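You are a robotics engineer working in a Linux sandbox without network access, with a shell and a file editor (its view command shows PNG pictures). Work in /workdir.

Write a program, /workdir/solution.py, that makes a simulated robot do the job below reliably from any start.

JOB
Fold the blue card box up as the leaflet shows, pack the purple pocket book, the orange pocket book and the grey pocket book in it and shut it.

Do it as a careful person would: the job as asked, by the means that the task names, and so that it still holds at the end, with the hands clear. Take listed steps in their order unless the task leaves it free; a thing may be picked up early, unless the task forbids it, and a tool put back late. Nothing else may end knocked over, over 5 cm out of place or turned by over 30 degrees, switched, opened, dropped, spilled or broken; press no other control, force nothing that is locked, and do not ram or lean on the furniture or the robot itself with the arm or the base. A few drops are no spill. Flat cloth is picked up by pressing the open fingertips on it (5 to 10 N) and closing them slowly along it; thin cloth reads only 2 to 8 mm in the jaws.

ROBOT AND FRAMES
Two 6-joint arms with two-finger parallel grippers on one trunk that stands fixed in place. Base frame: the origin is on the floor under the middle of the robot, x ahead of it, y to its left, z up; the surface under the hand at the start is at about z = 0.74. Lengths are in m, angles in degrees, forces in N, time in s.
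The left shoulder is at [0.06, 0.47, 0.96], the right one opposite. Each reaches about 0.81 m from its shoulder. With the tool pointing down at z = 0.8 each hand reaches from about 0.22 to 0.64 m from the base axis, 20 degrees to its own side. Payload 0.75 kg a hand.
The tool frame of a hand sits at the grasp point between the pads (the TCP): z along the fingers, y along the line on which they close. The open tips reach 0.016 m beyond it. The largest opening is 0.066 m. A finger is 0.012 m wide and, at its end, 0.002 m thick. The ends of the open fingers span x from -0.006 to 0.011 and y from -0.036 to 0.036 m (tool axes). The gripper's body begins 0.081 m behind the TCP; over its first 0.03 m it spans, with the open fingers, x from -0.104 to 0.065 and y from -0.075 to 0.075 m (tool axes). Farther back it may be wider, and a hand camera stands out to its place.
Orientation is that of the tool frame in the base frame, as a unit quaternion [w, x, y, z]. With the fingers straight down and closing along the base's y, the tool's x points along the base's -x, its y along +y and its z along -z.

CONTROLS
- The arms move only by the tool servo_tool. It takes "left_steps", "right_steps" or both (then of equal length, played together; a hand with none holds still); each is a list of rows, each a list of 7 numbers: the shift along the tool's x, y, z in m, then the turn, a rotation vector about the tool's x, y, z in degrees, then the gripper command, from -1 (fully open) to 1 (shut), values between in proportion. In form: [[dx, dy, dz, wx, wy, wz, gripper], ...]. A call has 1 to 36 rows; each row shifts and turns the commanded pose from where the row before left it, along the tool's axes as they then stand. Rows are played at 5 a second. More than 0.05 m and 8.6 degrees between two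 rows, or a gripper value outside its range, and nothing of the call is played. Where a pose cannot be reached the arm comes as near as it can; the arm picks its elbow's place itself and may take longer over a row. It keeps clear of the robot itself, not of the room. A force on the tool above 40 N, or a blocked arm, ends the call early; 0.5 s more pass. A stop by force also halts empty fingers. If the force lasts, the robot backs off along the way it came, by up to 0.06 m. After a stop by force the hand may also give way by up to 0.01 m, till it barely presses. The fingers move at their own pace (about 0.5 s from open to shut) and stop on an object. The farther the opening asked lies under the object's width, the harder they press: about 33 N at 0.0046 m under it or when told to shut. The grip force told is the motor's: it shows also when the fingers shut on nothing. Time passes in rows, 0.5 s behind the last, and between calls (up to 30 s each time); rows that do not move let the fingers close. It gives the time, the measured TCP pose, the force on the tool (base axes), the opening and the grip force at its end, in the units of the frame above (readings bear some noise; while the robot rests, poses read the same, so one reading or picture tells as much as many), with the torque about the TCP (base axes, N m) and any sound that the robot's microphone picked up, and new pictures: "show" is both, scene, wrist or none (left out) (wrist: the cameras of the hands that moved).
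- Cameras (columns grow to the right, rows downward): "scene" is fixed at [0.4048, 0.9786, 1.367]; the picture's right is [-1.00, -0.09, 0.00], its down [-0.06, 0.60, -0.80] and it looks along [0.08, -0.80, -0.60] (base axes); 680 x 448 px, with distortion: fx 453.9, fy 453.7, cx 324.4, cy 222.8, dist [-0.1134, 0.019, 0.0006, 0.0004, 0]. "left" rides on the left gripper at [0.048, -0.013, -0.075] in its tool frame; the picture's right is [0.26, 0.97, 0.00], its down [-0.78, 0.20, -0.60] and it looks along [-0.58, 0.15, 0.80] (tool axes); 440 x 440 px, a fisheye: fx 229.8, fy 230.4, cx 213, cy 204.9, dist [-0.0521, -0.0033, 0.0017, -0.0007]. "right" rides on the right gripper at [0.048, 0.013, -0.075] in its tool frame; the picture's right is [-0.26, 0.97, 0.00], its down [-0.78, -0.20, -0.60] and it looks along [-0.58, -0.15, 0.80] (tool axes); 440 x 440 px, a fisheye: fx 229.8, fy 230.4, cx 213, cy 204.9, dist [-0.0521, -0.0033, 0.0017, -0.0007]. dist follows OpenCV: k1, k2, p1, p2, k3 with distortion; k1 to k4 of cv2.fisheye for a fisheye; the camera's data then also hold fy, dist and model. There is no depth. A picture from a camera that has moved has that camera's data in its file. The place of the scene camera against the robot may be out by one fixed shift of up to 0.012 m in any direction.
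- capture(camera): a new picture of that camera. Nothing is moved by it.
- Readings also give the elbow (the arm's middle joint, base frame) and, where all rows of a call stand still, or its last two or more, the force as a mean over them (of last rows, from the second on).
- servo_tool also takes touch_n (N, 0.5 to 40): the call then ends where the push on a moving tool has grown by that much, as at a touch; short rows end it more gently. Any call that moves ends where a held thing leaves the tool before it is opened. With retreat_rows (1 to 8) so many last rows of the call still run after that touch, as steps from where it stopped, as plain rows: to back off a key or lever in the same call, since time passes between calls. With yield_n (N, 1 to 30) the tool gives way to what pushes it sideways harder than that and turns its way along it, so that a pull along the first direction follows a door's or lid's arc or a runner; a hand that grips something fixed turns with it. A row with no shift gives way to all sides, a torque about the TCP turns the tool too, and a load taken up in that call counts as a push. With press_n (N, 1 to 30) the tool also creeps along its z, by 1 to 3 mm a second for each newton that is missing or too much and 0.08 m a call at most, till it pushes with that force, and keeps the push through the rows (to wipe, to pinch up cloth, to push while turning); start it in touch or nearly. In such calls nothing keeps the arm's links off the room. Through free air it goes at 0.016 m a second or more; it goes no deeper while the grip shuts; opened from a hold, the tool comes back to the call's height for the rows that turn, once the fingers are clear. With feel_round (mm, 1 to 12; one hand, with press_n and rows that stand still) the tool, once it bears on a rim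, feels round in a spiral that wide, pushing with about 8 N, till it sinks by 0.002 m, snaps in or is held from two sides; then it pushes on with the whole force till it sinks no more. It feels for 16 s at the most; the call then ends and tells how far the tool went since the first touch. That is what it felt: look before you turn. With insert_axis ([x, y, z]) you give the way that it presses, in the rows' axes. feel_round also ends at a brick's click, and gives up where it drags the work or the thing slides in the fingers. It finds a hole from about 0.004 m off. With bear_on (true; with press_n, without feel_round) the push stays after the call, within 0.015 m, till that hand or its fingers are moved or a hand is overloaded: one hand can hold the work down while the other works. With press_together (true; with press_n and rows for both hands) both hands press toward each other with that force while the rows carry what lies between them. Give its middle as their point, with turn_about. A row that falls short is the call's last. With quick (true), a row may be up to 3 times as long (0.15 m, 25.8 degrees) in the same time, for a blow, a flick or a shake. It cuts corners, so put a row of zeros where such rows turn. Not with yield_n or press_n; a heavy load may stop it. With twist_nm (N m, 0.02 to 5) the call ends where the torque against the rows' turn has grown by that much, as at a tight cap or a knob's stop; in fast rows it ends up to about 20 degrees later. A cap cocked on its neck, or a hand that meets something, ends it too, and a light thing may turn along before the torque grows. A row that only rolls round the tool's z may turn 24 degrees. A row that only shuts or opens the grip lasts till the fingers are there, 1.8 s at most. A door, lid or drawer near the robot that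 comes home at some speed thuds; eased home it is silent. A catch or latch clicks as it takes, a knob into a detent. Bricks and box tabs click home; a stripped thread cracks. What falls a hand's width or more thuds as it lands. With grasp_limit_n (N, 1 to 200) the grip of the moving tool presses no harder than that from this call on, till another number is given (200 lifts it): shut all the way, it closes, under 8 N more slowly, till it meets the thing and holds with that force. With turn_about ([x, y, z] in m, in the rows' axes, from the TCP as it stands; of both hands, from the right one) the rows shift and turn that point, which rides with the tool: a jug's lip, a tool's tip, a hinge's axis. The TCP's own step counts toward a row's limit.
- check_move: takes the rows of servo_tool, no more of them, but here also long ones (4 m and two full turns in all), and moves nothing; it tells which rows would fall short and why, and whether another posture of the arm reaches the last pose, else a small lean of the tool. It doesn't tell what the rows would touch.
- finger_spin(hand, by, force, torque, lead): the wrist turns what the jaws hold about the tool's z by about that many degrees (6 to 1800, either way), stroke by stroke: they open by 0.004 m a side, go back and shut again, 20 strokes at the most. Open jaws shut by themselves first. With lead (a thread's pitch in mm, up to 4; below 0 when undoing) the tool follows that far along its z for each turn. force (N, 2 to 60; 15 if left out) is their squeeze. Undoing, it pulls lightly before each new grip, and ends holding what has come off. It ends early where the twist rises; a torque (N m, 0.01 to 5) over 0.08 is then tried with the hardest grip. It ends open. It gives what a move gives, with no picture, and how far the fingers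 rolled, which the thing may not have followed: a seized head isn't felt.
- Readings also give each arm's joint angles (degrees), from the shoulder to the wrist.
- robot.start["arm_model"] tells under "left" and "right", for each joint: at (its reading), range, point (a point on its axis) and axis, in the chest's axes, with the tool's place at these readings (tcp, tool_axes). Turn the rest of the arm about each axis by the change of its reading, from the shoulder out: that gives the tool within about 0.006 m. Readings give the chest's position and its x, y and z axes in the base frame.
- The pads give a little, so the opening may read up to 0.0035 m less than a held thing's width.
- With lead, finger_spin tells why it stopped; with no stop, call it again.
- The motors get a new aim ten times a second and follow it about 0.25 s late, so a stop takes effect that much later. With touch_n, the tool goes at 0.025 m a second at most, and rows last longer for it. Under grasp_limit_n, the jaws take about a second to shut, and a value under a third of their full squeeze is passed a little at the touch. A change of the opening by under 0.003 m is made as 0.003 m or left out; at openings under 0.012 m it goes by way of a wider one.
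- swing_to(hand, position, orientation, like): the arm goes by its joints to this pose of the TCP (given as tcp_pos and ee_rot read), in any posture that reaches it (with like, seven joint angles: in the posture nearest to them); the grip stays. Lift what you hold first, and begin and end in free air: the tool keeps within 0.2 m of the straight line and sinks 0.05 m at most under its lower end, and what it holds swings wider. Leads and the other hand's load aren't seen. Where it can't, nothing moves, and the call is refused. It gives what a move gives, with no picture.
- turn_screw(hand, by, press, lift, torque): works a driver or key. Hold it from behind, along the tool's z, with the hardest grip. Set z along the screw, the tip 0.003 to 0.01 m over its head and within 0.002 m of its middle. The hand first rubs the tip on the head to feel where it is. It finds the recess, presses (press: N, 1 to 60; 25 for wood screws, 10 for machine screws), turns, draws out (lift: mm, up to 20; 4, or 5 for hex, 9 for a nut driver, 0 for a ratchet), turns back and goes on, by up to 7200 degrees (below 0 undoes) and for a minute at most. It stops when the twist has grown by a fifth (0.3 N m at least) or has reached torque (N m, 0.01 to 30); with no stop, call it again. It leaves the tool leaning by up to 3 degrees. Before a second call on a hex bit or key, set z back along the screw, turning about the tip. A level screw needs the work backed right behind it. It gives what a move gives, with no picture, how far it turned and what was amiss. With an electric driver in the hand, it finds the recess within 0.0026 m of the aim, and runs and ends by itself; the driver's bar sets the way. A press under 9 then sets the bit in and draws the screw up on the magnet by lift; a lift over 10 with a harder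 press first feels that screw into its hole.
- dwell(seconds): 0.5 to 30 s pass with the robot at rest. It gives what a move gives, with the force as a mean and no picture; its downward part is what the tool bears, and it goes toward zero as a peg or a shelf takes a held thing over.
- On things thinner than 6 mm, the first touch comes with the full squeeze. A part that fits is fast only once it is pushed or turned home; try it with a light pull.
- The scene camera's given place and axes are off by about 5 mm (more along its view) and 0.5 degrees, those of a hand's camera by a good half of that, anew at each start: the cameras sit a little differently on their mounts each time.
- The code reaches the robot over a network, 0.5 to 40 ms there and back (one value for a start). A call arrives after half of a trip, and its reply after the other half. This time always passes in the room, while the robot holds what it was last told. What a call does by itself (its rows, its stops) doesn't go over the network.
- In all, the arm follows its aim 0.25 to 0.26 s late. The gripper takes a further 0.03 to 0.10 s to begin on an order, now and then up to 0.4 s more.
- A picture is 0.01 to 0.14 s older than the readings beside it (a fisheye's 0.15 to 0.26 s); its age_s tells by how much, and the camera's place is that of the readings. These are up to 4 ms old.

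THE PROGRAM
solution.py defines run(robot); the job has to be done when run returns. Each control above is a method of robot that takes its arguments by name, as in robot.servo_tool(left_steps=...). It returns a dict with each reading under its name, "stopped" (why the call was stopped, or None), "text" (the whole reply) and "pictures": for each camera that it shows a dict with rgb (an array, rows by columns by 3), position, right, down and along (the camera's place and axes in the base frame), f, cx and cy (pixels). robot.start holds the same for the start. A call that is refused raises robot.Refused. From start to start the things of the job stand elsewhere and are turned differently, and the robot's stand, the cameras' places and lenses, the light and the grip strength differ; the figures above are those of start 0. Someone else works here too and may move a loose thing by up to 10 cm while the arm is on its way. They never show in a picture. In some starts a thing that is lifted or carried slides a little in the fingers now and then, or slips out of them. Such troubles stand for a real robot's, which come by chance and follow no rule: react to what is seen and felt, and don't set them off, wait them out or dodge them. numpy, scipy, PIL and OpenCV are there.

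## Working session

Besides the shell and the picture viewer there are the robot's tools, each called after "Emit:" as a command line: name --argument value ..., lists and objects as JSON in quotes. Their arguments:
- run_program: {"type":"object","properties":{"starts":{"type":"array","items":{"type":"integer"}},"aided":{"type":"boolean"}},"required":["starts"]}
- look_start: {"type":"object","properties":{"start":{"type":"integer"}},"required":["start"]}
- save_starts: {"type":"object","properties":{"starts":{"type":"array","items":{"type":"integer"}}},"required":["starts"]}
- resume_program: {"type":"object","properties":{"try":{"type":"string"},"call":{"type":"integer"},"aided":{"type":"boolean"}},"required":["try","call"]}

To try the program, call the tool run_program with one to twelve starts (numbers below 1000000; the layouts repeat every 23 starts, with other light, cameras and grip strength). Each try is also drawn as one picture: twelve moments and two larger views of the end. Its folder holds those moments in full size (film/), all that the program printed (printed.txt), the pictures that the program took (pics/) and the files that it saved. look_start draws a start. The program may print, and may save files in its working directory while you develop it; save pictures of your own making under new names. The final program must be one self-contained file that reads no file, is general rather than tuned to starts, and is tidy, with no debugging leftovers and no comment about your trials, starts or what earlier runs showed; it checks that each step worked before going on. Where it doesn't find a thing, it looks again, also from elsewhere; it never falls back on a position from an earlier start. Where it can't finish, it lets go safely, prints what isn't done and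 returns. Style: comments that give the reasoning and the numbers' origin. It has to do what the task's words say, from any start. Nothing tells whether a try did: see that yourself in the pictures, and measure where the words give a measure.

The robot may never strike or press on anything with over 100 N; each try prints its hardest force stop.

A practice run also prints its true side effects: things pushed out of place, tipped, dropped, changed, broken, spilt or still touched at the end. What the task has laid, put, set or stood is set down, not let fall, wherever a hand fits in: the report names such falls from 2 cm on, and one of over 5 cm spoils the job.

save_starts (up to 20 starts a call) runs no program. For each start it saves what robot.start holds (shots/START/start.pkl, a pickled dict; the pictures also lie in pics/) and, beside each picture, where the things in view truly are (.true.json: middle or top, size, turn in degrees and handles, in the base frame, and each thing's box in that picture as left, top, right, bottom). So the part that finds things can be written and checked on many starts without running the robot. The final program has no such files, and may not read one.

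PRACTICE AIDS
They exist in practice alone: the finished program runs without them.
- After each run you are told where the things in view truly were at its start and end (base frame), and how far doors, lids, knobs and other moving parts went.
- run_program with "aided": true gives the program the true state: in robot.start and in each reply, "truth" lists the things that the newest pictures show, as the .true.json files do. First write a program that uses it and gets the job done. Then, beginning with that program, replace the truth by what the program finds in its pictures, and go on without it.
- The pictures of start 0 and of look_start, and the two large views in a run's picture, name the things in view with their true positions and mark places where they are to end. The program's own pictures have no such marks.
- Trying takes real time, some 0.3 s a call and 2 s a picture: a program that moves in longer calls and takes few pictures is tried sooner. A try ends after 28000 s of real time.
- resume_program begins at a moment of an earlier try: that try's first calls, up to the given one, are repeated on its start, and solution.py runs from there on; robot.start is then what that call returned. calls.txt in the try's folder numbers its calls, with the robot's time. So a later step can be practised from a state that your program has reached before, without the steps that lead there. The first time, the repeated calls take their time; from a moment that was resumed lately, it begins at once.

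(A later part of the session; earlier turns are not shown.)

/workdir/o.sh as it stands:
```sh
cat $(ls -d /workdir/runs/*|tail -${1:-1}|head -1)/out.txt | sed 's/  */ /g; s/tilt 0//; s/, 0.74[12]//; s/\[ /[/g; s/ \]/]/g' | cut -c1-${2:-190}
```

```bash
cd /workdir && sh o.sh 1 210 > /tmp/o.txt; wc -l /tmp/o.txt; n=$(grep -n "ears" /tmp/o.txt | head -1 | cut -d: -f1); tail -n +$((n-3)) /tmp/o.txt | head -150
```

```text
143 /tmp/o.txt
#386 in tips [-62.2 -58.6 29.2] [-62.1 -60.4 29.2] open 1.8 33.2 F [-2. -6. 12.] LS=92 RS=91.9 LFE=90.1 RFE=88.6 LBE=88.8 RBE=87.4 FW=0.9 | box [0.414, 0.357] -93 
#391 see 0.99 132 err [-0.5 -3.5] -0.1 lbe+2 LS=91.9 RS=91.9 LFE=90.1 RFE=88.6 LBE=88.8 RBE=87.4 FW=0.9 | box [0.414, 0.357] -93 
#391 left front ear 90
#391 checkpoint ears
#391 slide [430.05 328.33] -70
#404 see 0.99 152 err [-0.7 -3.9] -0.1 lbe+2 LS=91.9 RS=91.9 LFE=90.1 RFE=88.5 LBE=88.7 RBE=87.3 FW=0.5 | box [0.432, 0.327] -72 
#412 over 0.6
#412 met -0.0 tips [53.2 -0.2 -0.9] [-12.5 -0.8 4.8] open 65.9 0.0 F [3. -4. 2.] LS=91.9 RS=91.9 LFE=90.1 RFE=88.5 LBE=88.7 RBE=87.3 | box [0.439, 0.329] -72 
#419 wall top -2.0 o=65.2 O=63.3 tips [45.6 0.1 23.9] [-13.3 -0.4 1.5] open 63.0 6.7 F [14. -7. 27.] LS=91.9 RS=91.9 LFE=87.7 RFE=88.5 LBE=88.7 RBE=87.3 WT=15.6 IW=14.8 | box [0.441, 0.329] -71 
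#420 wall top top 45 d=12 O=59.2 tips [27.5 -0.1 43.6] [-13.9 -0.5 2.6] open 58.3 5.4 F [10. -7. 28.] LS=91.9 RS=91.9 LFE=87.7 RFE=88.5 LBE=88.7 RBE=87.3 WT=44.7 IW=14.7 | box [0.441, 0.329] -71 
#428 see 0.99 206 err [-0.7 -5.1] 0.1 lfe+2 lbe+2 LS=91.9 RS=91.9 LFE=87.7 RFE=88.5 LBE=88.7 RBE=87.3 WT=21 IW=-1.2 | box [0.441, 0.329] -71 
#437 wall top top 45 d=11 O=52.0 tips [25.7 -1.2 37.3] [-8.9 -1.1 2.6] open 49.0 5.8 F [11. -8. 24.] LS=91.9 RS=91.9 LFE=87.6 RFE=88.5 LBE=88.7 RBE=87.3 WT=61.5 IW=12.3 | box [0.44, 0.329] -72 
#445 see 0.99 207 err [-0.7 -5.7] 0.0 lfe+2 lbe+2 wt+2 LS=91.9 RS=91.9 LFE=87.6 RFE=88.5 LBE=88.7 RBE=87.3 WT=32.2 IW=0.8 | box [0.443, 0.33] -71 
#453 wall top top 45 d=16 O=43.1 tips [8.2 -1.3 23.1] [-12.7 -1.3 2.7] open 29.2 0.1 F [9. -5. 16.] LS=91.9 RS=91.9 LFE=87.6 RFE=88.5 LBE=88.6 RBE=87.3 WT=97 IW=10.6 | box [0.441, 0.329] -71 
#454 closed g=142 end=12.5 tips [-5.5 -0.8 9.5] [-12.8 -0.9 2.] open 10.4 0.0 F [12. -5. 24.] LS=91.9 RS=91.9 LFE=87.6 RFE=88.5 LBE=88.6 RBE=87.2 WT=125.7 IW=3.4 | box [0.442, 0.329] -72 
#462 see 0.99 217 err [-0.8 -3.4] 0.1 lfe+2 lbe+2 LS=91.9 RS=91.9 LFE=87.5 RFE=88.5 LBE=88.6 RBE=87.2 WT=69.3 IW=1.5 | box [0.446, 0.33] -71 
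#469 wall top top 35 d=36 O=28.1 tips [-1.2 -0.7 24.2] [-32.7 -0.8 2.1] open 38.5 0.1 F [10. -7. 24.] LS=91.9 RS=91.9 LFE=87.5 RFE=88.4 LBE=88.6 RBE=87.2 WT=108.4 IW=4.2 | box [0.443, 0.33] -71 
#470 closed g=143 end=22.4 tips [-15.6 -0.3 14.4] [-32.6 -0.4 2.2] open 20.9 0.1 F [13. -8. 25.] LS=91.9 RS=91.9 LFE=87.5 RFE=88.4 LBE=88.6 RBE=87.2 WT=140.2 IW=7 | box [0.443, 0.33] -71 
#478 see 0.99 226 err [-0.9 -3.3] 0.1 lfe+2 rfe+2 lbe+2 LS=91.9 RS=91.9 LFE=87.5 RFE=88.4 LBE=88.6 RBE=87.2 WT=81.6 IW=1.5 | box [0.448, 0.331] -71 
#485 over 1.2
#485 met -0.1 tips [48.1 -0.5 -0.4] [-17.5 -0.6 5.6] open 65.9 0.4 F [3. -3. 1.] LS=91.9 RS=91.9 LFE=87.5 RFE=88.4 LBE=88.5 RBE=87.2 WT=81.6 IW=1.5 | box [0.457, 0.333] -71 
#491 front wall -2.3 o=64.1 O=61.8 tips [39.3 0.1 23.] [-17.6 -0.3 1.5] open 60.8 9.5 F [14. -7. 27.] LS=91.7 RS=91.9 LFE=87.9 RFE=88.4 LBE=88.5 RBE=87.2 FW=29 WT=90.3 IW=1.5 | box [0.46, 0.333] -71 
#492 front wall top 45 d=16 O=56.3 tips [22.2 -0.3 41.3] [-16.2 -0.3 2.7] open 54.4 7.7 F [11. -8. 26.] LS=91.7 RS=91.9 LFE=88.7 RFE=88.7 LBE=88.5 RBE=87.2 FW=58.5 WT=90.4 IW=1.5 | box [0.46, 0.333] -71 
#500 see 0.98 237 err [-0.7 -3.6] 0.1 lfe+2 lbe+3 fw+2 LS=91.7 RS=91.9 LFE=87.9 RFE=88.6 LBE=88.4 RBE=87.1 FW=30.4 WT=82.1 IW=1.5 | box [0.468, 0.337] -71 
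#508 front wall top 45 d=5 O=39.9 tips [19.7 0.5 25.8] [-3.6 0.4 2.4] open 33.1 0.1 F [12. -7. 22.] LS=91.6 RS=91.9 LFE=89.7 RFE=89.7 LBE=88.4 RBE=87.1 FW=90.1 WT=69.3 IW=1.5 | box [0.467, 0.336] -71 
#516 see 0.99 222 err [-1.1 -2.9] 0.0 lfe+2 lbe+3 LS=91.2 RS=91.8 LFE=88.3 RFE=88.7 LBE=88.4 RBE=87 FW=51.4 WT=69.4 IW=1.4 | box [0.471, 0.338] -70 
#516 checkpoint front
#519 purple 0.94 [636. 90.] err [-3. -1.] 0
#524 carry left gap 0.7 h 40 1 tilt [0. -35.]
#524 the book is not in the jaws
#531 purple 0.09 [647. 58.] err [-30. 6.] -2
#534 purple 0.89 [673. 53.] err [-4. 1.] 0
#537 purple 0.79 [674. 51.] err [-3. -1.] 0
#537 Traceback (most recent call last):
 File "solution.py", line 2432, in run
 try: main(robot)
 ~~~~^^^^^^^
 File "solution.py", line 2490, in main
 f(J); J.mark(name)
 ~^^^
 File "solution.py", line 2143, in lock_front
 self.attempt(self.roll)
 ~~~~~~~~~~~~^^^^^^^^^^^
 File "solution.py", line 1365, in attempt
 return step(*arguments)
 File "solution.py", line 2042, in roll
 way = self.hold(poses, leaning_in((106.5, 25, 49.6), 56, 14, (-25, -8, 10, 30, 50)))
 File "solution.py", line 2004, in hold
 way, hold = self.reach(lambda option: left(option[0]), options,
 ~~~~~~~~~~^^^^^^^^^^^^^^^^^^^^^^^^^^^^^^^^^^^^^^^^^
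 lambda option: [option[1], up(60) @ option[1]], [apply(holds[0], TIP) * (1, 1, 0)])
 ^^^^^^^^^^^^^^^^^^^^^^^^^^^^^^^^^^^^^^^^^^^^^^^^^^^^^^^^^^^^^^^^^^^^^^^^^^^^^^^^^^^
 File "solution.py", line 1604, in reach
 self.make_way(route, [apply(place, np.vstack(self.box.corners())) for place in route])
 ~~~~~~~~~~~~~^^^^^^^^^^^^^^^^^^^^^^^^^^^^^^^^^^^^^^^^^^^^^^^^^^^^^^^^^^^^^^^^^^^^^^^^^
 File "solution.py", line 1631, in make_way
 self.bring(colour, spot, False)
 ~~~~~~~~~~^^^^^^^^^^^^^^^^^^^^^
 File "solution.py", line 1539, in bring
 self.attempt(self.draw_in, colour)
 ~~~~~~~~~~~~^^^^^^^^^^^^^^^^^^^^^^
 File "solution.py", line 1365, in attempt
 return step(*arguments)
 File "solution.py", line 1476, in draw_in
 raise Failed("a book lies out of reach")
<run_path>.Failed: a book lies out of reach
```

```bash
cd /workdir && sed -n 1,300p src/65_move.py
```

```text
# ------------------------------------------------------------------ moving the books and the box

PIVOT = 75 * Y       # about this point the half-folded box turns in the least room
# Books are carried just over the 23 mm blocks on the table, and so cannot fall far if they slip.
# At that height they go round the box's side and in between its back ears.
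CARRY_HEIGHT = 34
WAY_IN = np.array([(165, 120, 0), (0, 120, 0), (0, 4, 0)])


def low_points(poses):
    """The box's middle, and the points of a hand in some poses that are low enough to meet things on the table."""
    points = np.vstack([np.zeros(3)] + [apply(T, HAND_POINTS) for T in poses])
    return points[points[:, 2] < 30]


class Mover(Bench):
    """Carrying the books, and sliding the box to where the arms can work on it."""

    def way_in(self, book, goal):
        """The places that a book passes on its way into the box."""
        x, y, _ = apply(inverse(self.box.place), book[:3, 3])
        passed = 0 if x > 110 and y < 120 else 1 if y > 110 else 2
        return [pose(goal[:3, :3], point) for point in apply(self.box.place, WAY_IN[passed:])]

    def plan_carry(self, arm, book, goal, boxed):
        """The least tilted hold across a book that serves all the way: (hold, places to pass), or None.

        A book may be laid either way round. Only a nearly upright hand fits between the box's walls."""
        def room(hold, way):
            places = [blend(book, way[0], u) for u in (0, 1 / 3, 2 / 3)] + way
            return min(arm.ease([way[-1] @ hold]), arm.ease(up(CARRY_HEIGHT) @ T @ hold for T in places))

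        # A half turn is ruled out, since the wrist might take it the other way round than planned.
        ends = [end for end in (goal, goal @ pose(rot_z(180))) if apart(book, end)[1] < 172]
        ways = [[*(self.way_in(book, end) if boxed else ()), end] for end in ends]
        tilts, sides = (range(-20, 21, 5), (-4, 0, 4)) if boxed else (range(-45, 46, 5), range(-12, 13, 3))
        for tilt, side in sorted(product(tilts, sides), key=lambda lean: abs(lean[0]) + 4 * abs(lean[1])):
            # Leaning sideways lowers one of the open fingertips, which has to stay off the table.
            height = max(6, 1.5 + WIDE / 2 * sin(abs(side)))
            holds = [tool_at(height * Z, rot_y(side) @ rot_x(tilt) @ axes(-Z, way * X)) for way in (1, -1)]
            holds = [hold for hold in holds if apply(hold, BODY)[:, 2].min() > 20 and arm.ease([book @ hold]) > 3]
            plans = list(product(holds, ways))
            rooms = [room(*plan) for plan in plans]
            if max(rooms, default=0) > 3:
                return plans[np.argmax(rooms)]
        return None

    def room_for(self, book, places):
        """Table.room for a book, among the other books and with the box at any of `places`."""
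        things = [apply(other, BOOK_CORNERS) for other in self.books.values() if other is not book]
        things += [apply(place, np.vstack(self.box.corners())) for place in places]
        return self.table.room(self.table.free, things)

    def bare_spots(self, book, places, near):
        """Where a book could lie on the table with the box at any of `places`, the nearest to `near` first."""
        room = self.room_for(book, places)
        spots = [on_table(*spot) for spot in product(range(260, 540, 20), range(-300, 241, 20), range(0, 180, 30))]
        spots.sort(key=lambda spot: np.linalg.norm(spot[:2, 3] - near))
        # The outline takes in the open fingers. Tight spots come last.
        outline = np.array([(x, y, 0) for x in (-36, 0, 36) for y in (-41, -14, 14, 41)])
        return (spot for least in (18, 8) for spot in spots if room(apply(spot, outline)) > least)

    def leaves_room(self, place, colour):
        """Whether the box at a place leaves a bare spot at which one arm can pass a book to the other."""
        room = self.room_for(self.books.get(colour), [place])
        # A book's corners lie 49 mm from its middle. The left hand has to stand upright there; the right one may lean.
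        return any(room(spot[None]) > 66 for spot in filled(np.mgrid[280:500:10, -100:200:10])
                   if self.left.radius(spot) < UPRIGHT_REACH and self.right.radius(spot) < UPRIGHT_REACH + 70)

    def plan_leg(self, arms, book, goal, boxed):
        """The arm, hold and way of a book's next move: to its goal, or else to where the other arm takes over.

        None if there is no such move for any of `arms`."""
        for arm in arms:
            plan = self.plan_carry(arm, book, goal, boxed)
            if plan:
                return (arm, *plan)
        first = [arm for arm in arms if self.plan_carry(arm, book, book, False)]
        second = [arm for arm in (self.left, self.right) if self.plan_carry(arm, goal, goal, boxed)]
        for spot in self.bare_spots(book, [self.box.place], (380, 40)) if first else ():
            if any(self.plan_carry(arm, pose(p=12 * arm.sign * Y) @ spot, goal, boxed) for arm in second):
                for arm in first:
                    plan = self.plan_carry(arm, book, spot, False)
                    if plan:
                        return (arm, *plan)
        return None

    def draw_in(self, colour):
        """Press the fingertips on a book that is too far off to be gripped, and drag it towards the nearer shoulder."""
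        book = self.whereabouts(colour)
        arm, room = self.use(self.nearer_arm(book[1, 3])), self.room_for(book, [self.box.place])
        inward = unit((arm.shoulder - book[:3, 3]) * (1, 1, 0))
        pull = max((rot_z(turn) @ inward for turn in (0, 25, -25, 50, -50)),
                   key=lambda pull: min(room(apply(book, BOOK_CORNERS) + 30 * pull), 18))
        # This far from its middle, both fingertips are still on the cover, however it is turned.
        top, across, shift = apply(book, BOOK[2] * Z) + 12 * inward, np.cross(Z, inward), pose(p=30 * pull)
        presses = (tool_at(top, rot(across * lean) @ axes(-Z, way * across))
                   for lean in range(0, 61, 10) for way in (1, -1))
        T = next((T for T in presses
                  if arm.ease([up(30) @ T, T, shift @ T]) > 3 and apply(T, BODY)[:, 2].min() > TABLE + 40), None)
        if T is None or room(apply(shift @ book, BOOK_CORNERS)) < 0:
            raise Failed("a book lies out of reach")
        say("draw", arm.name, np.round(T[:3, 2], 2), np.round(pull, 2))
        arm.go(up(6) @ T, self.headroom(), 30)
        arm.move(up(6) @ T, 30, speed=20, within=1.5)
        arm.follow([(T, None)], speed=2)
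        # The pads grip it twice as well as the table does.
        arm.follow([(T, None), (shift @ T, None)], push=3 * pull - 8 * Z, speed=5)
        arm.rise(self.headroom())
        self.note(colour, shift @ book)

    def carry(self, arm, book, hold, way):
        """Carry a book past some places and set it down at the last. Returns where it now lies."""
        goal = way[-1]
        arm.go(up(20) @ book @ hold, self.headroom(), WIDE)
        arm.move(up(20) @ book @ hold, WIDE, speed=20, within=1.5)
        arm.follow([(book @ hold, None)], speed=6)
        arm.follow([(book @ hold, 0)], rest=5, grasp_limit_n=20)
        # Only if the box stands between the book and the first of these places is it lifted over the walls.
        rim = apply(self.box.place, self.box.rim())
        near = cdist(rim[:, :2], np.linspace(book[:2, 3], way[0][:2, 3], 30)).min(1) < (55 if len(way) != 2 else 0)
        height = max(CARRY_HEIGHT + 6, rim[near, 2].max(initial=0) - TABLE + 18)
        start, first = arm.raised(book @ hold, height), arm.raised(way[0] @ hold, height)
        say("carry", arm.name, "gap", round(arm.gap(), 1), "h", round(height), len(way), "tilt", np.round(np.degrees(np.arcsin(hold[:2, 2]))))
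        onward = [(arm.raised(T @ hold, CARRY_HEIGHT + 6), None) for T in way for _ in range(2)]
        for move in (lambda: arm.follow([(start, None)], speed=10),
                     lambda: arm.follow([(first, None)], speed=18, turn_speed=5.5),
                     lambda: arm.follow(onward, speed=12),
                     lambda: arm.move(up(8) @ goal @ hold, speed=10, within=1.5),
                     lambda: arm.follow([(up(-1) @ goal @ hold, None)], speed=3)):
            # The pads give, so a held book reads about a millimetre less than its width.
            if not 49 < arm.gap() < 57:
                raise Stopped("the book is not in the jaws")
            move()
        # The jaws open only just, since the fingers' backs may be wedged against the books beside it.
        with suppress(Stopped):
            arm.follow([(goal @ hold, arm.gap() + 3.5)], rest=2)
        arm.rise(self.headroom())
        return goal

    def bring(self, colour, place, boxed):
        """Get a book from wherever it lies to a place on the table or, if `boxed`, to one in the box frame."""
        arm, slipped, changes = self.nearer_arm(self.whereabouts(colour)[1, 3] + 60), False, 0
        for count in range(16):
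            goal = self.box.place @ place if boxed else place
            book = self.inspect(arm, colour, self.whereabouts(colour))
            if book is None:
                self.find_books([colour])
                arm = self.nearer_arm(self.whereabouts(colour)[1, 3])
                continue
            self.note(colour, book)
            book = self.whereabouts(colour)
            miss = np.abs(apply(inverse(goal) @ book, BOOK_CORNERS)).max(0) - BOOK / 2
            # A book that has merely dropped into its place is taken up again and set down.
            if (miss[:2] < (vec(6, 8) + max(0, count - 5) if boxed else 15)).all() and not (slipped and count < 9):
                return
            # At the edge of their reach, each arm may see the book where the other one had better take it.
            leg = self.plan_leg((self.left, self.right) if changes < 2 else (arm,), book, goal, boxed)
            # An arm takes a book only where its own camera has just seen it.
            if leg and leg[0] is not arm:
                arm, changes = leg[0], changes + 1
                continue
            changes = 0
            if not leg:
                self.attempt(self.draw_in, colour)
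                continue
            _, hold, way = leg
            slipped = self.attempt(self.carry, arm, book, hold, way) is None
            under_hand = on_table(*apply(arm.here(), TIP)[:2], yaw_of(arm.here() @ inverse(hold)))
            # The box may have been pushed aside meanwhile, and the book's place in it with it.
            if boxed and len(way) > 1:
                self.see()
            self.note(colour, under_hand if slipped else way[-1])
        raise Failed("the %s book does not get to its place" % colour)

    def reach(self, left, options=(1, -1), right=lambda option: [], pressed=(), suits=lambda place: True):
        """Make sure that the arms can do a move, if need be by sliding the box on the table.

        `left(option)` and `right(option)` list the hands' poses in the box frame; the usual options
        are the two ways round of the jaws. `pressed` lists points that the table has to bear, and `suits`
        is a further test of the box's place. Returns the best option."""
        moves = [(option, left(option), right(option)) for option in options]
        moves = [(*move, low_points(move[1] + move[2])) for move in moves]
        bare = self.table.room(self.table.free | self.table.air)

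        def room(place, move):
            # The right hand works at the box's right side, which has to face that arm, or the arms would cross.
            if move[2] and place[1, 0] > -0.6:
                return -100
            helper = self.right.ease(place @ up(-depth) @ T for T in move[2] for depth in (0, 15))
            if helper < 0 or bare(apply(place, move[3])) < 3:
                return min(helper, -1)
            return min(helper, self.left.ease(place @ T for T in move[1]))

        def merit(move):
            # Of the options that are easy enough, the one with the least swing of the joints wins.
            ease = room(self.box.place, move)
            if ease < 8:
                return ease
            return min(ease, 25) + 10 - np.abs(self.left.joints(self.box.place @ move[1][0]) - self.left.aim).max() / 36

        def best_route(books, slack):
            # A few steps more are worth it for a place that leaves the arms more room.
            best, most, longest = None, 4, np.inf
            for route in self.routes(self.margins(books, slack)):
                if len(route) > longest or most > 12:
                    break
                ease = max(room(route[-1], move) for move in moves) if self.borne(route[-1], pressed) > 8 else 0
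                if ease > most and suits(route[-1]):
                    best, most, longest = route, ease, min(longest, len(route) + 3)
            return best

        for _ in range(10):
            move = max(moves, key=merit)
            if merit(move) > 2.5 and self.borne(self.box.place, pressed) > 0 and suits(self.box.place):
                if not self.meets_book(move[3]):
                    return move[0]
                self.make_way([self.box.place], [apply(self.box.place, move[3])])
                continue
            # If there is no other way, books are moved, and then the box may brush what it should keep clear of.
            for slack, books in ((slack, books) for slack in (0, 20) for books in (self.books, {})):
                route = best_route(books, slack)
                if route:
                    break
            else:
                break
            if books is self.books:
                self.attempt(self.slide, route, slack)
            else:
                self.make_way(route, [apply(place, np.vstack(self.box.corners())) for place in route])
            self.see()
        raise Failed("the box cannot be brought within reach")

    def meets_book(self, points):
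        """Whether any of some points in the box frame is beside a book on the table, or just over it."""
        offsets = [np.abs(apply(inverse(book) @ self.box.place, points)) for book in self.books.values()]
        return any((offset < BOOK / 2 + (4, 4, 22)).all(1).any() for offset in offsets)

    def keep_off(self):
        """Each stroke drags the box by a centimetre or so. If it has crept up to something, slide it back."""
        margins = self.margins(self.books, 0)
        # Things other than the books are blurred in the map, so the box may reach 10 mm into their patches.
        if self.meets_book(self.box.rim()) or margins(self.box.place)[2:].min() < -22:
            routes = (route for route in islice(self.routes(margins), 150) if margins(route[-1])[2:].min() > 0)
            for route in islice(routes, 1):
                with suppress(Failed):
                    self.attempt(self.slide, route)
                self.see()

    def make_way(self, route, shapes):
        """Lay the book that reaches farthest into some shapes aside, clear of the box's route."""
        colour = max(self.books, key=lambda colour: max(inside(hull(shape), p) for shape in shapes
                                                        for p in apply(self.books[colour], BOOK_CORNERS)))
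        spot = next(self.bare_spots(self.books[colour], route, (330, -90)), None)
        if spot is None:
            raise Failed("there is no room on the table")
        self.bring(colour, spot, False)

    def borne(self, place, pressed=()):
        """How far the box at a place is from tipping off the table, also when it is pressed at some points."""
        # The open box's weight centres about 30 mm behind the middle of its base. Shutting the lid
        # shifts it by as much, and any one move may drag the box by up to 25 mm more.
        spots = [(30 * Y, 55)] + [(point, 0) for point in pressed]
        return min(inside(self.table.top, apply(place, point)) - margin for point, margin in spots)

    def margins(self, books, slack):
        """A function that tells how far the box at a place is clear of the robot's stand, of tipping
        off the table, and then of each thing on it."""
        rim, table = self.box.rim(), self.table
        rooms = table.rooms(table.free | table.air, [apply(book, BOOK_CORNERS) for book in books.values()])

        def margins_at(place):
            points = apply(place, rim)
            return vec(points[:, 0].min() - STAND_FRONT + 10, self.borne(place) - 5, *(rooms(points) - 12 + slack))
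        return margins_at

    def routes(self, margins):
        """All ways along which the box can be slid and turned in small steps, the shortest first."""
        start, first = self.box.place, margins(self.box.place)
        queue, seen = deque([((0, 0, 0), [start], first)]), {(0, 0, 0)}
        # Pressed on, the flat blank slides but does not turn; that takes a wall to hold it by.
        steps = np.eye(3, dtype=int)[:3 if any(self.box.angles[side] > 70 for side in SIDES) else 2]
        while queue:
            (x, y, turn), route, before = queue.popleft()
            yield route
            for cell in [(x + a, y + b, (turn + c) % 48) for a, b, c in (*steps, *-steps)]:
                if cell not in seen:
                    seen.add(cell)
                    place = pose(p=15 * vec(*cell[:2], 0)) @ start @ about(PIVOT, rot_z(7.5 * cell[2]))
                    after = margins(place)
                    # Where the box already lies too close to something, it must hardly get closer.
                    if (after >= np.where(before < 0, first - 3.5, 0)).all():
                        queue.append((cell, route + [place], after))

    def slide(self, route, slack=0, sides=SIDES):
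        """Slide the box as far along a route as one sweep takes it: by a standing wall, or else by its base."""
        if self.box.lid_angle() > 120:
            raise Failed("the box is out of reach, and its lid covers the walls")
        arm, start, margins = self.use(self.left), self.box.place, self.margins(self.books, slack)
        # A loose side stays where it is left, so it is held leaning a little inwards.
```

```bash
cd /workdir && sed -n 1,300p src/20_arm.py
```

```text
# ------------------------------------------------------------------------------------------ arms

# Link lengths and joint ranges as robot.start["arm_model"] gives them. The upper arm is cranked.
UPPER_ARM, CRANK, FOREARM, HAND = 305.85, 11.227, 300.0, 199.7
JOINT_MIN = vec(-175, -104, 2, -175, -105, -175)
JOINT_MAX = vec(175, 70, 178, 175, 126, 175)
STRETCHED = 604.2    # from shoulder to wrist with the elbow bent by 20 degrees
UPRIGHT_REACH = 600.0    # how far from the shoulder an upright hand then gets, just over the table
WIDE, NARROW = 66.0, 12.5    # the largest opening, and the least to which the jaws go directly
# The middle of a fingertip's end in the tool frame, and the corner of it that the camera sees,
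# which lies 1.8 mm outside the gripping face.
TIP = vec(2.3, 0, 16.5)
TIP_CORNER = vec(7.4, 1.8, 17.0)
# Friction makes each joint rest some way behind its command, at the shoulder the more so under load.
# The joints also sag under the arm's weight and give way to a push at the fingertips. These figures
# (degrees, and degrees per N m) are the measured differences between commands and readings.
PLAY = vec(0.12, 0.05, 0.38, 0.2, 0.26, 0.2)
PLAY_PER_LOAD = vec(0, 0.09, 0, 0, 0, 0)
SAG_PER_LOAD = vec(0, 0.1, 0.1, 0.3, 0.3, 0)
GIVE = vec(0.5, 0.22, 0.25, 0.6, 0.6, 0)

DOWN = axes(-Z, Y)


def tool_at(point, R, local=TIP):
    """The tool pose with orientation R that puts a point of the tool at a given place."""
    return pose(R, np.asarray(point, float) - R @ local)


def finger(side, opening, margin=0):
    """Points round a finger, in the tool frame. It grows wider and thicker towards the hand."""
    return np.array([(TIP[0] + x * (7 + 22 * u + margin), side * (opening / 2 + y), TIP[2] + margin - 97 * u)
                     for u in np.linspace(0, 1, 5) for x in (-1, 1) for y in (-margin, 3 + 39 * u + margin)])


def filled(grid):
    return grid.reshape(len(grid), -1).T


# The gripper's body with its camera, the rail on which the fingers run, and the wrist, from the
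# robot's description: first their corners, then points all through them.
BODY = np.array([(x, y, z) for x in (-104, 65) for y in (-30, 30) for z in (-70, -111)]
                + [(x, y, -95) for x in (-12, 12) for y in (-77, 77)]
                + [(x, y, -230) for x in (-40, 40) for y in (-40, 40)])
HAND_POINTS = np.vstack([finger(-1, WIDE), finger(1, WIDE), BODY])
HAND_SOLID = np.vstack([finger(-1, 0), finger(1, 0),
                        filled(np.mgrid[-104:66:13, -24:25:12, -111:-69:13.6]),
                        filled(np.mgrid[-12:13:12, -77:78:11, -111:-94:16]),
                        filled(np.mgrid[-40:41:20, -40:41:20, -270:-110:20])])
# The robot's own stand reaches this far forward and this high.
STAND_FRONT, STAND_TOP = 180.0, 845.0


def hands_apart(A, B):
    """The room between two hands."""
    return cdist(apply(A, HAND_SOLID), apply(B, HAND_SOLID)).min()


class Arm:
    """One arm: its kinematics, the errors of its readings, and moves that allow for friction."""

    def __init__(self, link, name):
        self.link, self.name = link, name
        self.sign = 1 if name == "right" else -1
        self.shoulder = vec(60, -470 * self.sign, 960)
        self.offsets = np.zeros(6)      # true joint angles minus their readings
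        self.bias = np.zeros((2, 6))    # lag not yet in the model, moving down and moving up
        self.opening = link.reply[name + "_opening"] * 1000
        self.take_stock()
        picture = link.robot.start["pictures"][name]
        self.given_mount = inverse(self.forward(self.reading())) @ Camera(picture).pose
        self.mount, self.gains = self.given_mount, white_balance(picture)

    def take_stock(self):
        """Reckon the robot's command, on which all rows build. At the start and after a stop, it is
        the pose from which the arm has just settled."""
        self.aim = self.reading()                  # the joint readings that the last row was to bring
        self.heading = vec(0, 0.4, 0.4, 0, 0, 0)   # the way each joint last moved
        self.checks = 0                            # how often this reckoning has been checked since
        self.command = self.aim - self.lag(self.aim)
        self.sent = self.forward(self.command)

    def chain(self, q):
        """The tool's pose, the elbow, the wrist and the six joint axes."""
        turret = rot_z(self.sign * q[0])
        elbow = self.shoulder + UPPER_ARM * (turret @ rot_y(q[1] + CRANK))[:, 2]
        forearm = turret @ rot_y(q[1] + q[2])
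        wrist = elbow + FOREARM * forearm[:, 2]
        rolled = forearm @ rot_z(self.sign * q[3])
        R = rolled @ rot_y(q[4]) @ rot_z(self.sign * q[5])
        joint_axes = np.array([self.sign * Z, turret[:, 1], turret[:, 1],
                               self.sign * forearm[:, 2], rolled[:, 1], self.sign * R[:, 2]])
        return pose(R, wrist + HAND * R[:, 2]), elbow, wrist, joint_axes

    def forward(self, q):
        return self.chain(q)[0]

    def joints(self, T, near=None):
        """Joint angles for a tool pose, elbow up; None if it is too far away."""
        w = T[:3, 3] - HAND * T[:3, 2] - self.shoulder
        d = np.linalg.norm(w)
        if not 20 < d < UPPER_ARM + FOREARM - 0.1:
            return None
        yaw, slope = atan2(w[1], w[0]), atan2(np.hypot(w[0], w[1]), w[2])
        upper = slope - acos((UPPER_ARM**2 + d * d - FOREARM**2) / (2 * UPPER_ARM * d))
        fore = slope + acos((FOREARM**2 + d * d - UPPER_ARM**2) / (2 * FOREARM * d))
        M = (rot_z(yaw) @ rot_y(fore)).T @ T[:3, :3]
        pitch = acos(M[2, 2])
        roll, spin = self.sign * atan2(M[1, 2], M[0, 2]), self.sign * atan2(M[2, 1], -M[2, 0])
        first = [self.sign * yaw, upper - CRANK, fore - upper + CRANK]
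        options = [vec(*first, roll, pitch, spin), vec(*first, roll + 180, -pitch, spin + 180)]
        if near is None:
            return options[0]
        return min((near + wrap(q - near) for q in options), key=lambda q: np.abs(q - near).sum())

    def radius(self, point):
        """How far a point is from the shoulder, seen from above."""
        return np.hypot(*(point[:2] - self.shoulder[:2]))

    def ease(self, poses):
        """The room, in degrees or mm, that is left at the tightest pose of a path; below 0 it fails."""
        room, q = np.inf, None
        for T in poses:
            q = self.joints(T, q)
            if q is None:
                return -100.0
            hand = apply(T, HAND_POINTS)
            stand = np.maximum(hand[:, 0] - STAND_FRONT, hand[:, 2] - STAND_TOP).min()
            # By check_move, the hand meets its own arm's foot only this near it and with the elbow folded this far.
            foot = max(np.hypot(*(hand - self.shoulder).T[:2]).min() - 113, 148 - q[2])
            # The joints' ranges apply to their readings. The elbow and the wrist also keep away from
            # their stretched, singular postures.
            read = q - self.offsets
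            room = min(room, stand, foot, *(read - JOINT_MIN), *(JOINT_MAX - read), q[2] - 20, q[4] - 12)
            if room < 0:
                break
        return room

    def reading(self):
        """The joint readings, sharpened with the TCP position, which is told more finely."""
        reply = self.link.reply
        q = np.delete(np.array(reply[self.name + "_joint angles"], float), 2)
        T, elbow, wrist, joint_axes = self.chain(q)
        pivots = np.array([self.shoulder, self.shoulder, elbow, wrist, wrist, wrist])
        J = np.radians(np.cross(joint_axes, T[:3, 3] - pivots)).T
        miss = np.array(reply[self.name + "_tcp_pos"]) * 1000 - T[:3, 3]
        return q + np.linalg.solve(J.T @ J + 4 * np.eye(6), J.T @ miss)

    def pose(self):
        """Where the tool truly is."""
        return self.forward(self.reading() + self.offsets)

    def gap(self):
        return self.link.reply[self.name + "_opening"] * 1000

    def holds_book(self):
        """Only a book keeps jaws that were told to shut this far apart."""
        return self.opening == 0 and self.gap() > 45

    def holds_card(self):
        """Between the soft pads, one layer of the 3 mm card reads about 2 mm."""
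        return 1 < self.gap() < 4

    def lag(self, q, push=(0, 0, 0)):
        """Reading minus command for joints that have come to rest while the fingertips push with a force."""
        T, elbow, wrist, joint_axes = self.chain(q)
        pivots = np.array([self.shoulder, self.shoulder, elbow, wrist, wrist, wrist])
        contact = (joint_axes * np.cross(apply(T, TIP) - pivots, -vec(*push) / 1000)).sum(1)
        load = np.zeros(6)
        # Upper arm, forearm and hand: rough masses in kg, their centres, the joints that bear them.
        for mass, centre, n in ((0.8, 0.3 * self.shoulder + 0.7 * elbow, 2),
                                (0.75, 0.45 * elbow + 0.55 * wrist, 3),
                                (0.9, wrist + T[:3, :3] @ vec(-20, 0, 80), 6)):
            load[:n] += (joint_axes * np.cross(centre - pivots, -0.00981 * mass * Z)).sum(1)[:n]
        bias = self.bias[0] * (1 - self.heading) / 2 + self.bias[1] * (1 + self.heading) / 2
        friction = self.heading * (PLAY + PLAY_PER_LOAD * np.abs(load + contact))
        return SAG_PER_LOAD * load + GIVE * contact - friction + bias

    def commands(self, stops, speed, turn_speed, push):
        """Joint and grip commands that take the true tool through (pose, opening) stops.

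        Speeds are per row."""
        here, steps = self.forward(self.aim + self.offsets), []
        for goal, opening in stops:
            self.opening = self.opening if opening is None else opening
            distance, angle = apart(here, goal)
            count = int(max(1, np.ceil(distance / speed - 0.01), np.ceil(angle / turn_speed - 0.01)))
            for n in range(1, count + 1):
                q = self.joints(self.drawn_in(blend(here, goal, n / count)), self.aim + self.offsets)
                if q is None:
                    raise Failed("a pose is out of the %s arm's reach" % self.name)
                change = q - self.offsets - self.aim
                # A joint that has next to nothing to do stays put, held by its friction.
                moves = np.abs(change) > 0.05
                self.heading = np.where(moves, np.sign(change), self.heading)
                self.aim = self.aim + change * moves
                steps.append((self.aim - self.lag(self.aim, push), self.grip()))
            here = goal
        return steps

    def grip(self):
        return float(np.clip(1 - 2 * self.opening / WIDE, -1, 1))

    def rows_to(self, command, grip):
        """The robot rounds each row to 0.1 mm and 0.01 degrees; unless that is tracked, the command drifts."""
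        self.command, goal, rows = command, self.forward(command), []
        distance, angle = apart(self.sent, goal)
        # A row may go 50 mm and 8.6 degrees at most.
        for parts in np.arange(max(1, np.ceil(distance / 49), np.ceil(angle / 8.5)), 0, -1):
            step = inverse(self.sent) @ blend(self.sent, goal, 1 / parts)
            shift, turn = step[:3, 3].round(1), turn_of(step[:3, :3]).round(2)
            self.sent = self.sent @ pose(rot(turn), shift)
            rows.append([float(v) for v in (*shift / 1000, *turn, grip)])
        return rows

    def follow(self, stops, speed=30.0, turn_speed=6.0, rest=0, push=(0, 0, 0), **options):
        """Play a path through (pose, opening) stops while the fingertips push with a force."""
        holding, steps = self.holds_book(), self.commands(stops, speed, turn_speed, push)
        steps += steps[-1:] * rest
        while steps:
            rows, done = [], []
            for count, step in enumerate(steps):
                # A call takes 36 rows, and a step may need up to three.
                if len(rows) > 33:
                    break
                rows += self.rows_to(*step)
                done += [count + 1] * (len(rows) - len(done))
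            reply = self.link.call("servo_tool", **{self.name + "_steps": rows}, **options)
            stopped = reply["stopped"]
            if not stopped and "out of reach" in reply["text"]:
                self.take_stock()
                raise Stopped("the %s arm fell short of a pose" % self.name)
            if stopped:
                planned = self.aim, self.heading
                self.take_stock()
                if "left the tool" not in stopped or holding:
                    raise Stopped("the %s arm was %s" % (self.name, stopped))
                # Card that slides off a finger also ends a call, which does no harm: the path goes on from that row.
                self.aim, self.heading = planned
                row = re.search(r"row (\d+)", stopped)
                done = done[:int(row.group(1))] if row else done
            steps = steps[done[-1]:]

    def learn_lag(self):
        """After moves through free air, the mean error belongs to the reckoned command and the rest to the lag."""
        q = self.reading()
        self.checks += 1
        self.command = self.command + (q - self.command - self.lag(q)) / self.checks
        self.sent = self.forward(self.command)
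        left = np.clip(q - self.command - self.lag(q), -0.5, 0.5)
        for j, way in enumerate(self.heading):
            if way:
                self.bias[int(way > 0), j] += 0.6 * left[j]
                self.bias[int(way < 0), j] += 0.15 * left[j]
        self.aim = q

    def move(self, goal, opening=None, within=None, **options):
        """Go straight to a pose; with `within`, correct until the fingertips are that near."""
        # The last stretch is slow, or the joints overshoot and stick anywhere within their play.
        here = self.forward(self.aim + self.offsets)
        distance, angle = apart(here, goal)
        share = 1 / max(distance / 3, angle / 0.7, 1)
        ease = [(blend(here, goal, 1 - n * share), opening) for n in (4, 1) if n * share < 1]
        self.follow(ease + [(goal, opening)], **options)
        self.learn_lag()
        for _ in range(4 if within else 0):
            if np.linalg.norm(apply(self.pose(), TIP) - apply(goal, TIP)) < within:
                break
            self.follow([(goal, None)])
            self.learn_lag()

    def here(self):
        """The pose that the last move was to bring."""
        return self.forward(self.aim + self.offsets)

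    def drawn_in(self, T):
        """A pose that is too far out, shifted towards the shoulder until the arm reaches it."""
        wrist = T[:3, 3] - HAND * T[:3, 2] - self.shoulder
        excess = np.hypot(*wrist[:2]) - np.sqrt(STRETCHED ** 2 - wrist[2] ** 2)
        return pose(p=-max(0, excess) * unit(wrist * (1, 1, 0))) @ T

    def raised(self, T, height):
        """A pose lifted until its fingertips are this far over the table."""
        return self.drawn_in(up(max(0, TABLE + height - apply(T, TIP)[2])) @ T)

    def rise(self, height, opening=None):
        if opening or apply(self.here(), TIP)[2] < TABLE + height - 1:
            self.follow([(self.raised(self.here(), min(h, height)), opening) for h in np.arange(60, height + 60, 60)])

    def travel(self, goal, opening=None):
        """Swing to a pose joint by joint, the fingertips never below the lower end of the way."""
        here = self.here()
        start, end = self.aim + self.offsets, self.joints(goal)
        if end is None:
            raise Failed("a pose is out of the %s arm's reach" % self.name)
        floor = min(apply(here, TIP)[2], apply(goal, TIP)[2]) - TABLE
        stops = [here]
        for u in np.linspace(0, 1, 141):
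            T = self.raised(self.forward(start + (end - start) * u), floor)
            distance, angle = apart(stops[-1], T)
```

```bash
cd /workdir && cat dev/harness.py; cat mk.py; sed -n 185,230p src/50_survey.py; cat off.py
```

```text
# ---- dev harness
import pickle, traceback, base64, zlib, time
np.set_printoptions(precision=2,suppress=True,linewidth=170)
BENCH=[];LOG=[];OUT=[];STATES={}
def say(*a): OUT.append('#%d '%Link.n+' '.join(str(x) for x in a))
Link.n=0
_call=Link.call
def _logged(self,control,**kw):
    r=_call(self,control,**kw); Link.n+=1
    for l in r['text'].split('\n'):
        if re.search('sound|click|thud|heard|microph',l): say('SOUND',l[:120])
    LOG.append(dict(bench=BENCH[0].state() if BENCH else None,n=Link.n,control=control,kw=kw,r=r,arms={k:dict(off=a.offsets,mount=a.mount,cmd=a.command,all=pickle.loads(pickle.dumps({k:v for k,v in a.__dict__.items() if k!='link'}))) for k,a in getattr(self,'arms',{}).items()}))
    return r
Link.call=_logged
_ai=Arm.__init__
def _arm_init(self,link,name):
    _ai(self,link,name); link.__dict__.setdefault('arms',{})[name]=self
Arm.__init__=_arm_init
def tru(link):
    return {t['name'].replace('blue card box','').strip() or 'box':t for t in link.reply.get('truth',[])}
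SHORT={'left side':'LS','right side':'RS','left front ear':'LFE','right front ear':'RFE','left back ear':'LBE','right back ear':'RBE','front wall':'FW','wall top':'WT','inner wall':'IW','back wall':'BW','lid':'LID','lid flap':'FL','left lid wing':'LW','right lid wing':'RW'}
def angles(link):
    T=tru(link); s=' '.join('%s=%g'%(v,T[k]['now']) for k,v in SHORT.items() if k in T and abs(T[k]['now'])>0.4)
    b=T.get('box')
    return s+(' | box %s %g tilt %s'%(b['centre'],b['yaw'],b.get('tilt')) if b else ' | no box')
def checkpoint(name,link,**extra):
    STATES[name]=dict(n=Link.n,arms={k:{a:b for a,b in v.__dict__.items() if a!='link'} for k,v in link.arms.items()},extra=extra)
    STATES[name]=pickle.loads(pickle.dumps(STATES[name])); say('checkpoint',name)
def restore(robot):
    S=pickle.loads(zlib.decompress(base64.b64decode(RESUME))); link=Link(robot); Link.n=S['n']; link.arms={}
    for k,d in S['arms'].items():
        a=Arm.__new__(Arm); a.push=np.zeros(3); a.__dict__.update(d); a.link=link; link.arms[k]=a; a.__dict__.setdefault('sent',a.forward(a.command)); a.__dict__.setdefault('checks',20)
    return link,S['extra']
def run(robot):
    try: main(robot)
    except Exception: say(traceback.format_exc()); print('EXC')
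    if BENCH and BENCH[0].table: pickle.dump(dict(BENCH[0].table.__dict__),open('table.pkl','wb'))
    pickle.dump(LOG,open('log.pkl','wb')); pickle.dump(STATES,open('states.pkl','wb')); open('out.txt','w').write('\n'.join(OUT)+'\n')
def rep(arm,box,tag,show='none'):
    g=float(np.clip(1-2*arm.opening/WIDE,-1,1))
    if show!='none': arm.link.call('servo_tool',show=show,**{arm.name+'_steps':[[0.]*6+[g]]})
    r=arm.link.reply; T=inverse(box)@arm.pose(); o=r[arm.name+'_opening']*1000
    f=lambda v:np.round(v,1)
    say(tag,'tips',f(apply(T,TIP+(0,-o/2,0))),f(apply(T,TIP+(0,o/2,0))),'open %.1f'%o,r[arm.name+'_grasp_force'],'F',np.round(box[:3,:3].T@r.get(arm.name+'_mean force') if 'mean force' in r['text'] else box[:3,:3].T@r[arm.name+'_contact_force']),angles(arm.link))
def tbox(link,box,ref):
    t=tru(link)['box']; return on_table(*(box[:2,3]+np.array(t['centre'][:2])*1000-ref),yaw_of(box))

FLAT={}
def true_box(link,box):
    """dev: the box state from the truth"""
    T=tru(link); P=[];Q=[]
    for k in PANELS:
        if k in T: box.angles[k]=T[k]['now']
    box.place=np.eye(4)
    for k,t in T.items():
        if k in CENTRES: P.append(apply(box.frame(k if k!='box' else 'base'),CENTRES[k])[:2]); Q.append(np.array(t['centre'][:2])*1000)
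    P=np.array(P);Q=np.array(Q);p=P-P.mean(0);q=Q-Q.mean(0)
    yaw=atan2((p[:,0]*q[:,1]-p[:,1]*q[:,0]).sum(),(p*q).sum())
    box.place=on_table(*(Q.mean(0)-rot_z(yaw)[:2,:2]@P.mean(0)),yaw)
    return box
CENTRES={'front wall': (0.3, -88.6, 1.5), 'wall top': (0.1, -115.8, 1.5), 'inner wall': (-0.2, -143.0, 1.5), 'back wall': (-0.0, 87.6, 1.5), 'lid': (0.1, 171.2, 1.5), 'lid flap': (-0.2, 249.3, 1.5), 'left side': (-130.4, -0.2, 1.5), 'left front ear': (-130.7, -90.1, 1.5), 'left back ear': (-130.4, 87.4, 1.5), 'left lid wing': (-119.7, 174.1, 1.5), 'box': (0.0, 0.0, 1.5)}
for _k,_v in list(CENTRES.items()):
    if _k.startswith('left'): CENTRES['right'+_k[4:]]=(-_v[0],_v[1],_v[2])
def true_book(link,c):
    t=tru(link).get(c+' pocket book'); return None if t is None else pose(rot_z(t['yaw']),np.array(t['centre'])*1000-Z*8)
import sys,glob,pickle,base64,zlib,os
# [UNTIL=x] mk.py experiment [run_dir checkpoint]
s=''.join(open(f).read() for f in sorted(glob.glob(os.environ.get('SRC','src')+'/*.py')))+open('dev/harness.py').read()+open('dev/hooks.py').read()
s+='UNTIL=%r\n'%os.environ.get('UNTIL')
if len(sys.argv)>2:
    d=glob.glob('runs/'+sys.argv[2]+'*')[0]
    if sys.argv[3].isdigit():
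        e=[e for e in pickle.load(open(f'{d}/log.pkl','rb')) if e['n']==int(sys.argv[3])][0]
        S=dict(n=e['n'],arms={k:v['all'] for k,v in e['arms'].items()},extra=dict(**e['bench'],table=pickle.load(open(f'{d}/table.pkl','rb')))); sys.argv[3]=sys.argv[4]
    else: S=pickle.load(open(f'{d}/states.pkl','rb'))[sys.argv[3]]
    s+='FROM=%r\nRESUME=%r\n'%(sys.argv[3],base64.b64encode(zlib.compress(pickle.dumps(S)))); print('resume',d,'call',S['n'])
else: s+='RESUME=FROM=None\n'
open('solution.py','w').write(s+open(sys.argv[1]).read())
        cv2.fillConvexPoly(image, polygon, value)
        cv2.polylines(image, [polygon], True, value, int(2 * margin / self.STEP) + 1)

    def rooms(self, free, things=()):
        """A function that tells how far the nearest of some points is from each obstacle: from each
        of the things, and from each patch that is not `free`."""
        free = free.copy()
        for corners in things:
            self.paint(free, corners, 0, 0)
        outside, nearest = cv2.distanceTransformWithLabels(free, cv2.DIST_L2, 5)
        distance = np.clip(outside - cv2.distanceTransform(1 - free, cv2.DIST_L2, 5), -99, 99)
        obstacles = nearest.max() + 1

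        def rooms_at(points):
            columns, rows = np.round((points[:, :2] - self.LOW) / self.STEP).astype(int).T
            cells, least = np.ravel_multi_index((rows, columns), free.shape, "clip"), np.full(obstacles, 99.0)
            np.minimum.at(least, nearest.flat[cells], distance.flat[cells].astype(float))
            return least * self.STEP
        return rooms_at

    def room(self, free, things=()):
        """The same for the nearest obstacle alone."""
        rooms = self.rooms(free, things)
        return lambda points: rooms(points).min()


# offline replay of a clean run's left-hand pictures
exec(open('/workdir/L.py').read())
from PIL import Image
import os
def pic(d,n,c='left'):
    p=json.load(open(f'{d}/pics/{n:03d}_{c}.json')); p['rgb']=np.array(Image.open(f'{d}/pics/{n:03d}_{c}.png').convert('RGB')); return p
def numbers(d,c='left'): return sorted(int(os.path.basename(f).split('_')[0]) for f in glob.glob(f'{d}/pics/*_{c}.png'))
class Off:
    def __init__(s,d,place):
        i=int(d.split('start')[-1]); s.d=d; r=R(); r.start=start(i); link=R(); link.robot=r; link.reply=dict(r.start); link.arms={}
        s.arm,s.right=arms=Arm(link,'left'),Arm(link,'right'); s.link=link; places=[]
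        for arm in arms:
            views,tips=[],[]
            for n in numbers(d,arm.name)[1:9]:
                c=s.look(n,50,arm); _,rough=match_blank(c,place[:2,3],vec(110,110),yaw_of(place)+np.arange(-12,13,2)); seen,info,ag=fit_blank(c,rough)
                if ag>120: views.append((c,seen,info)); tips+=find_tips(c,arm.mount)
            place,mis=calibrate(arm,views,tips,place); places.append(place); print(len(views),len(tips),mis,arm.offsets,place[:2,3],yaw_of(place))
        levers=[np.radians(np.cross(Z,T[:3,3]-arm.shoulder))[:2] for arm,T in zip(arms,places)]
        turns=np.linalg.solve(np.column_stack([levers[0],-levers[1]]),(places[1]-places[0])[:2,3])
        for arm,turn in zip(arms,turns): arm.offsets[0]+=arm.sign*turn
    def look(s,n,o=65.9,arm=None):
        arm=arm or s.arm; a=arm.name; p=pic(s.d,n,a); T=Camera(p).pose@inverse(arm.given_mount); q=arm.joints(T)
        s.link.reply.update({a+'_joint angles':np.insert(q,2,0),a+'_tcp_pos':T[:3,3]/1000,a+'_opening':o/1000,'pictures':{a:p}})
        s.link.call=lambda *a,**k:s.link.reply; return arm.look()
def overlay(c,box,n=''):
    im=np.ascontiguousarray(c.raw.astype(np.uint8))
    for k in box.corners(): cv2.polylines(im,[c.project(apply(box.place,k)).astype(np.int32)],True,(255,0,0),1)
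    cv2.putText(im,str(n),(5,425),0,0.8,(255,255,255),2); return im
def make(O,box,main,**d):
    "dev solution that resumes a clean run from an offline calibration"
    i=int(O.d.split('start')[-1]); T=pickle.load(open('v/tables2.pkl','rb')); table,_,books=next(v for k,v in T.items() if k%23==i%23)
    right=O.right
    S=dict(n=0,arms={a.name:{k:v for k,v in a.__dict__.items() if k!='link'} for a in (O.arm,right)},extra=dict(d={**dict(books=dict(books),aboard={},locked=False),**d},box=dict(box.__dict__),table=table))
    s=''.join(open(f).read() for f in sorted(glob.glob('src/*.py')))+open('dev/harness.py').read()+open('dev/hooks.py').read()
    s+='RESUME=%r\n'%base64.b64encode(zlib.compress(pickle.dumps(S)))
    s+='def main(robot):\n    J=revive(robot,Packer); BENCH.append(J); J.left.take_stock(); J.right.take_stock()\n'+main
    open('solution.py','w').write(s)
```

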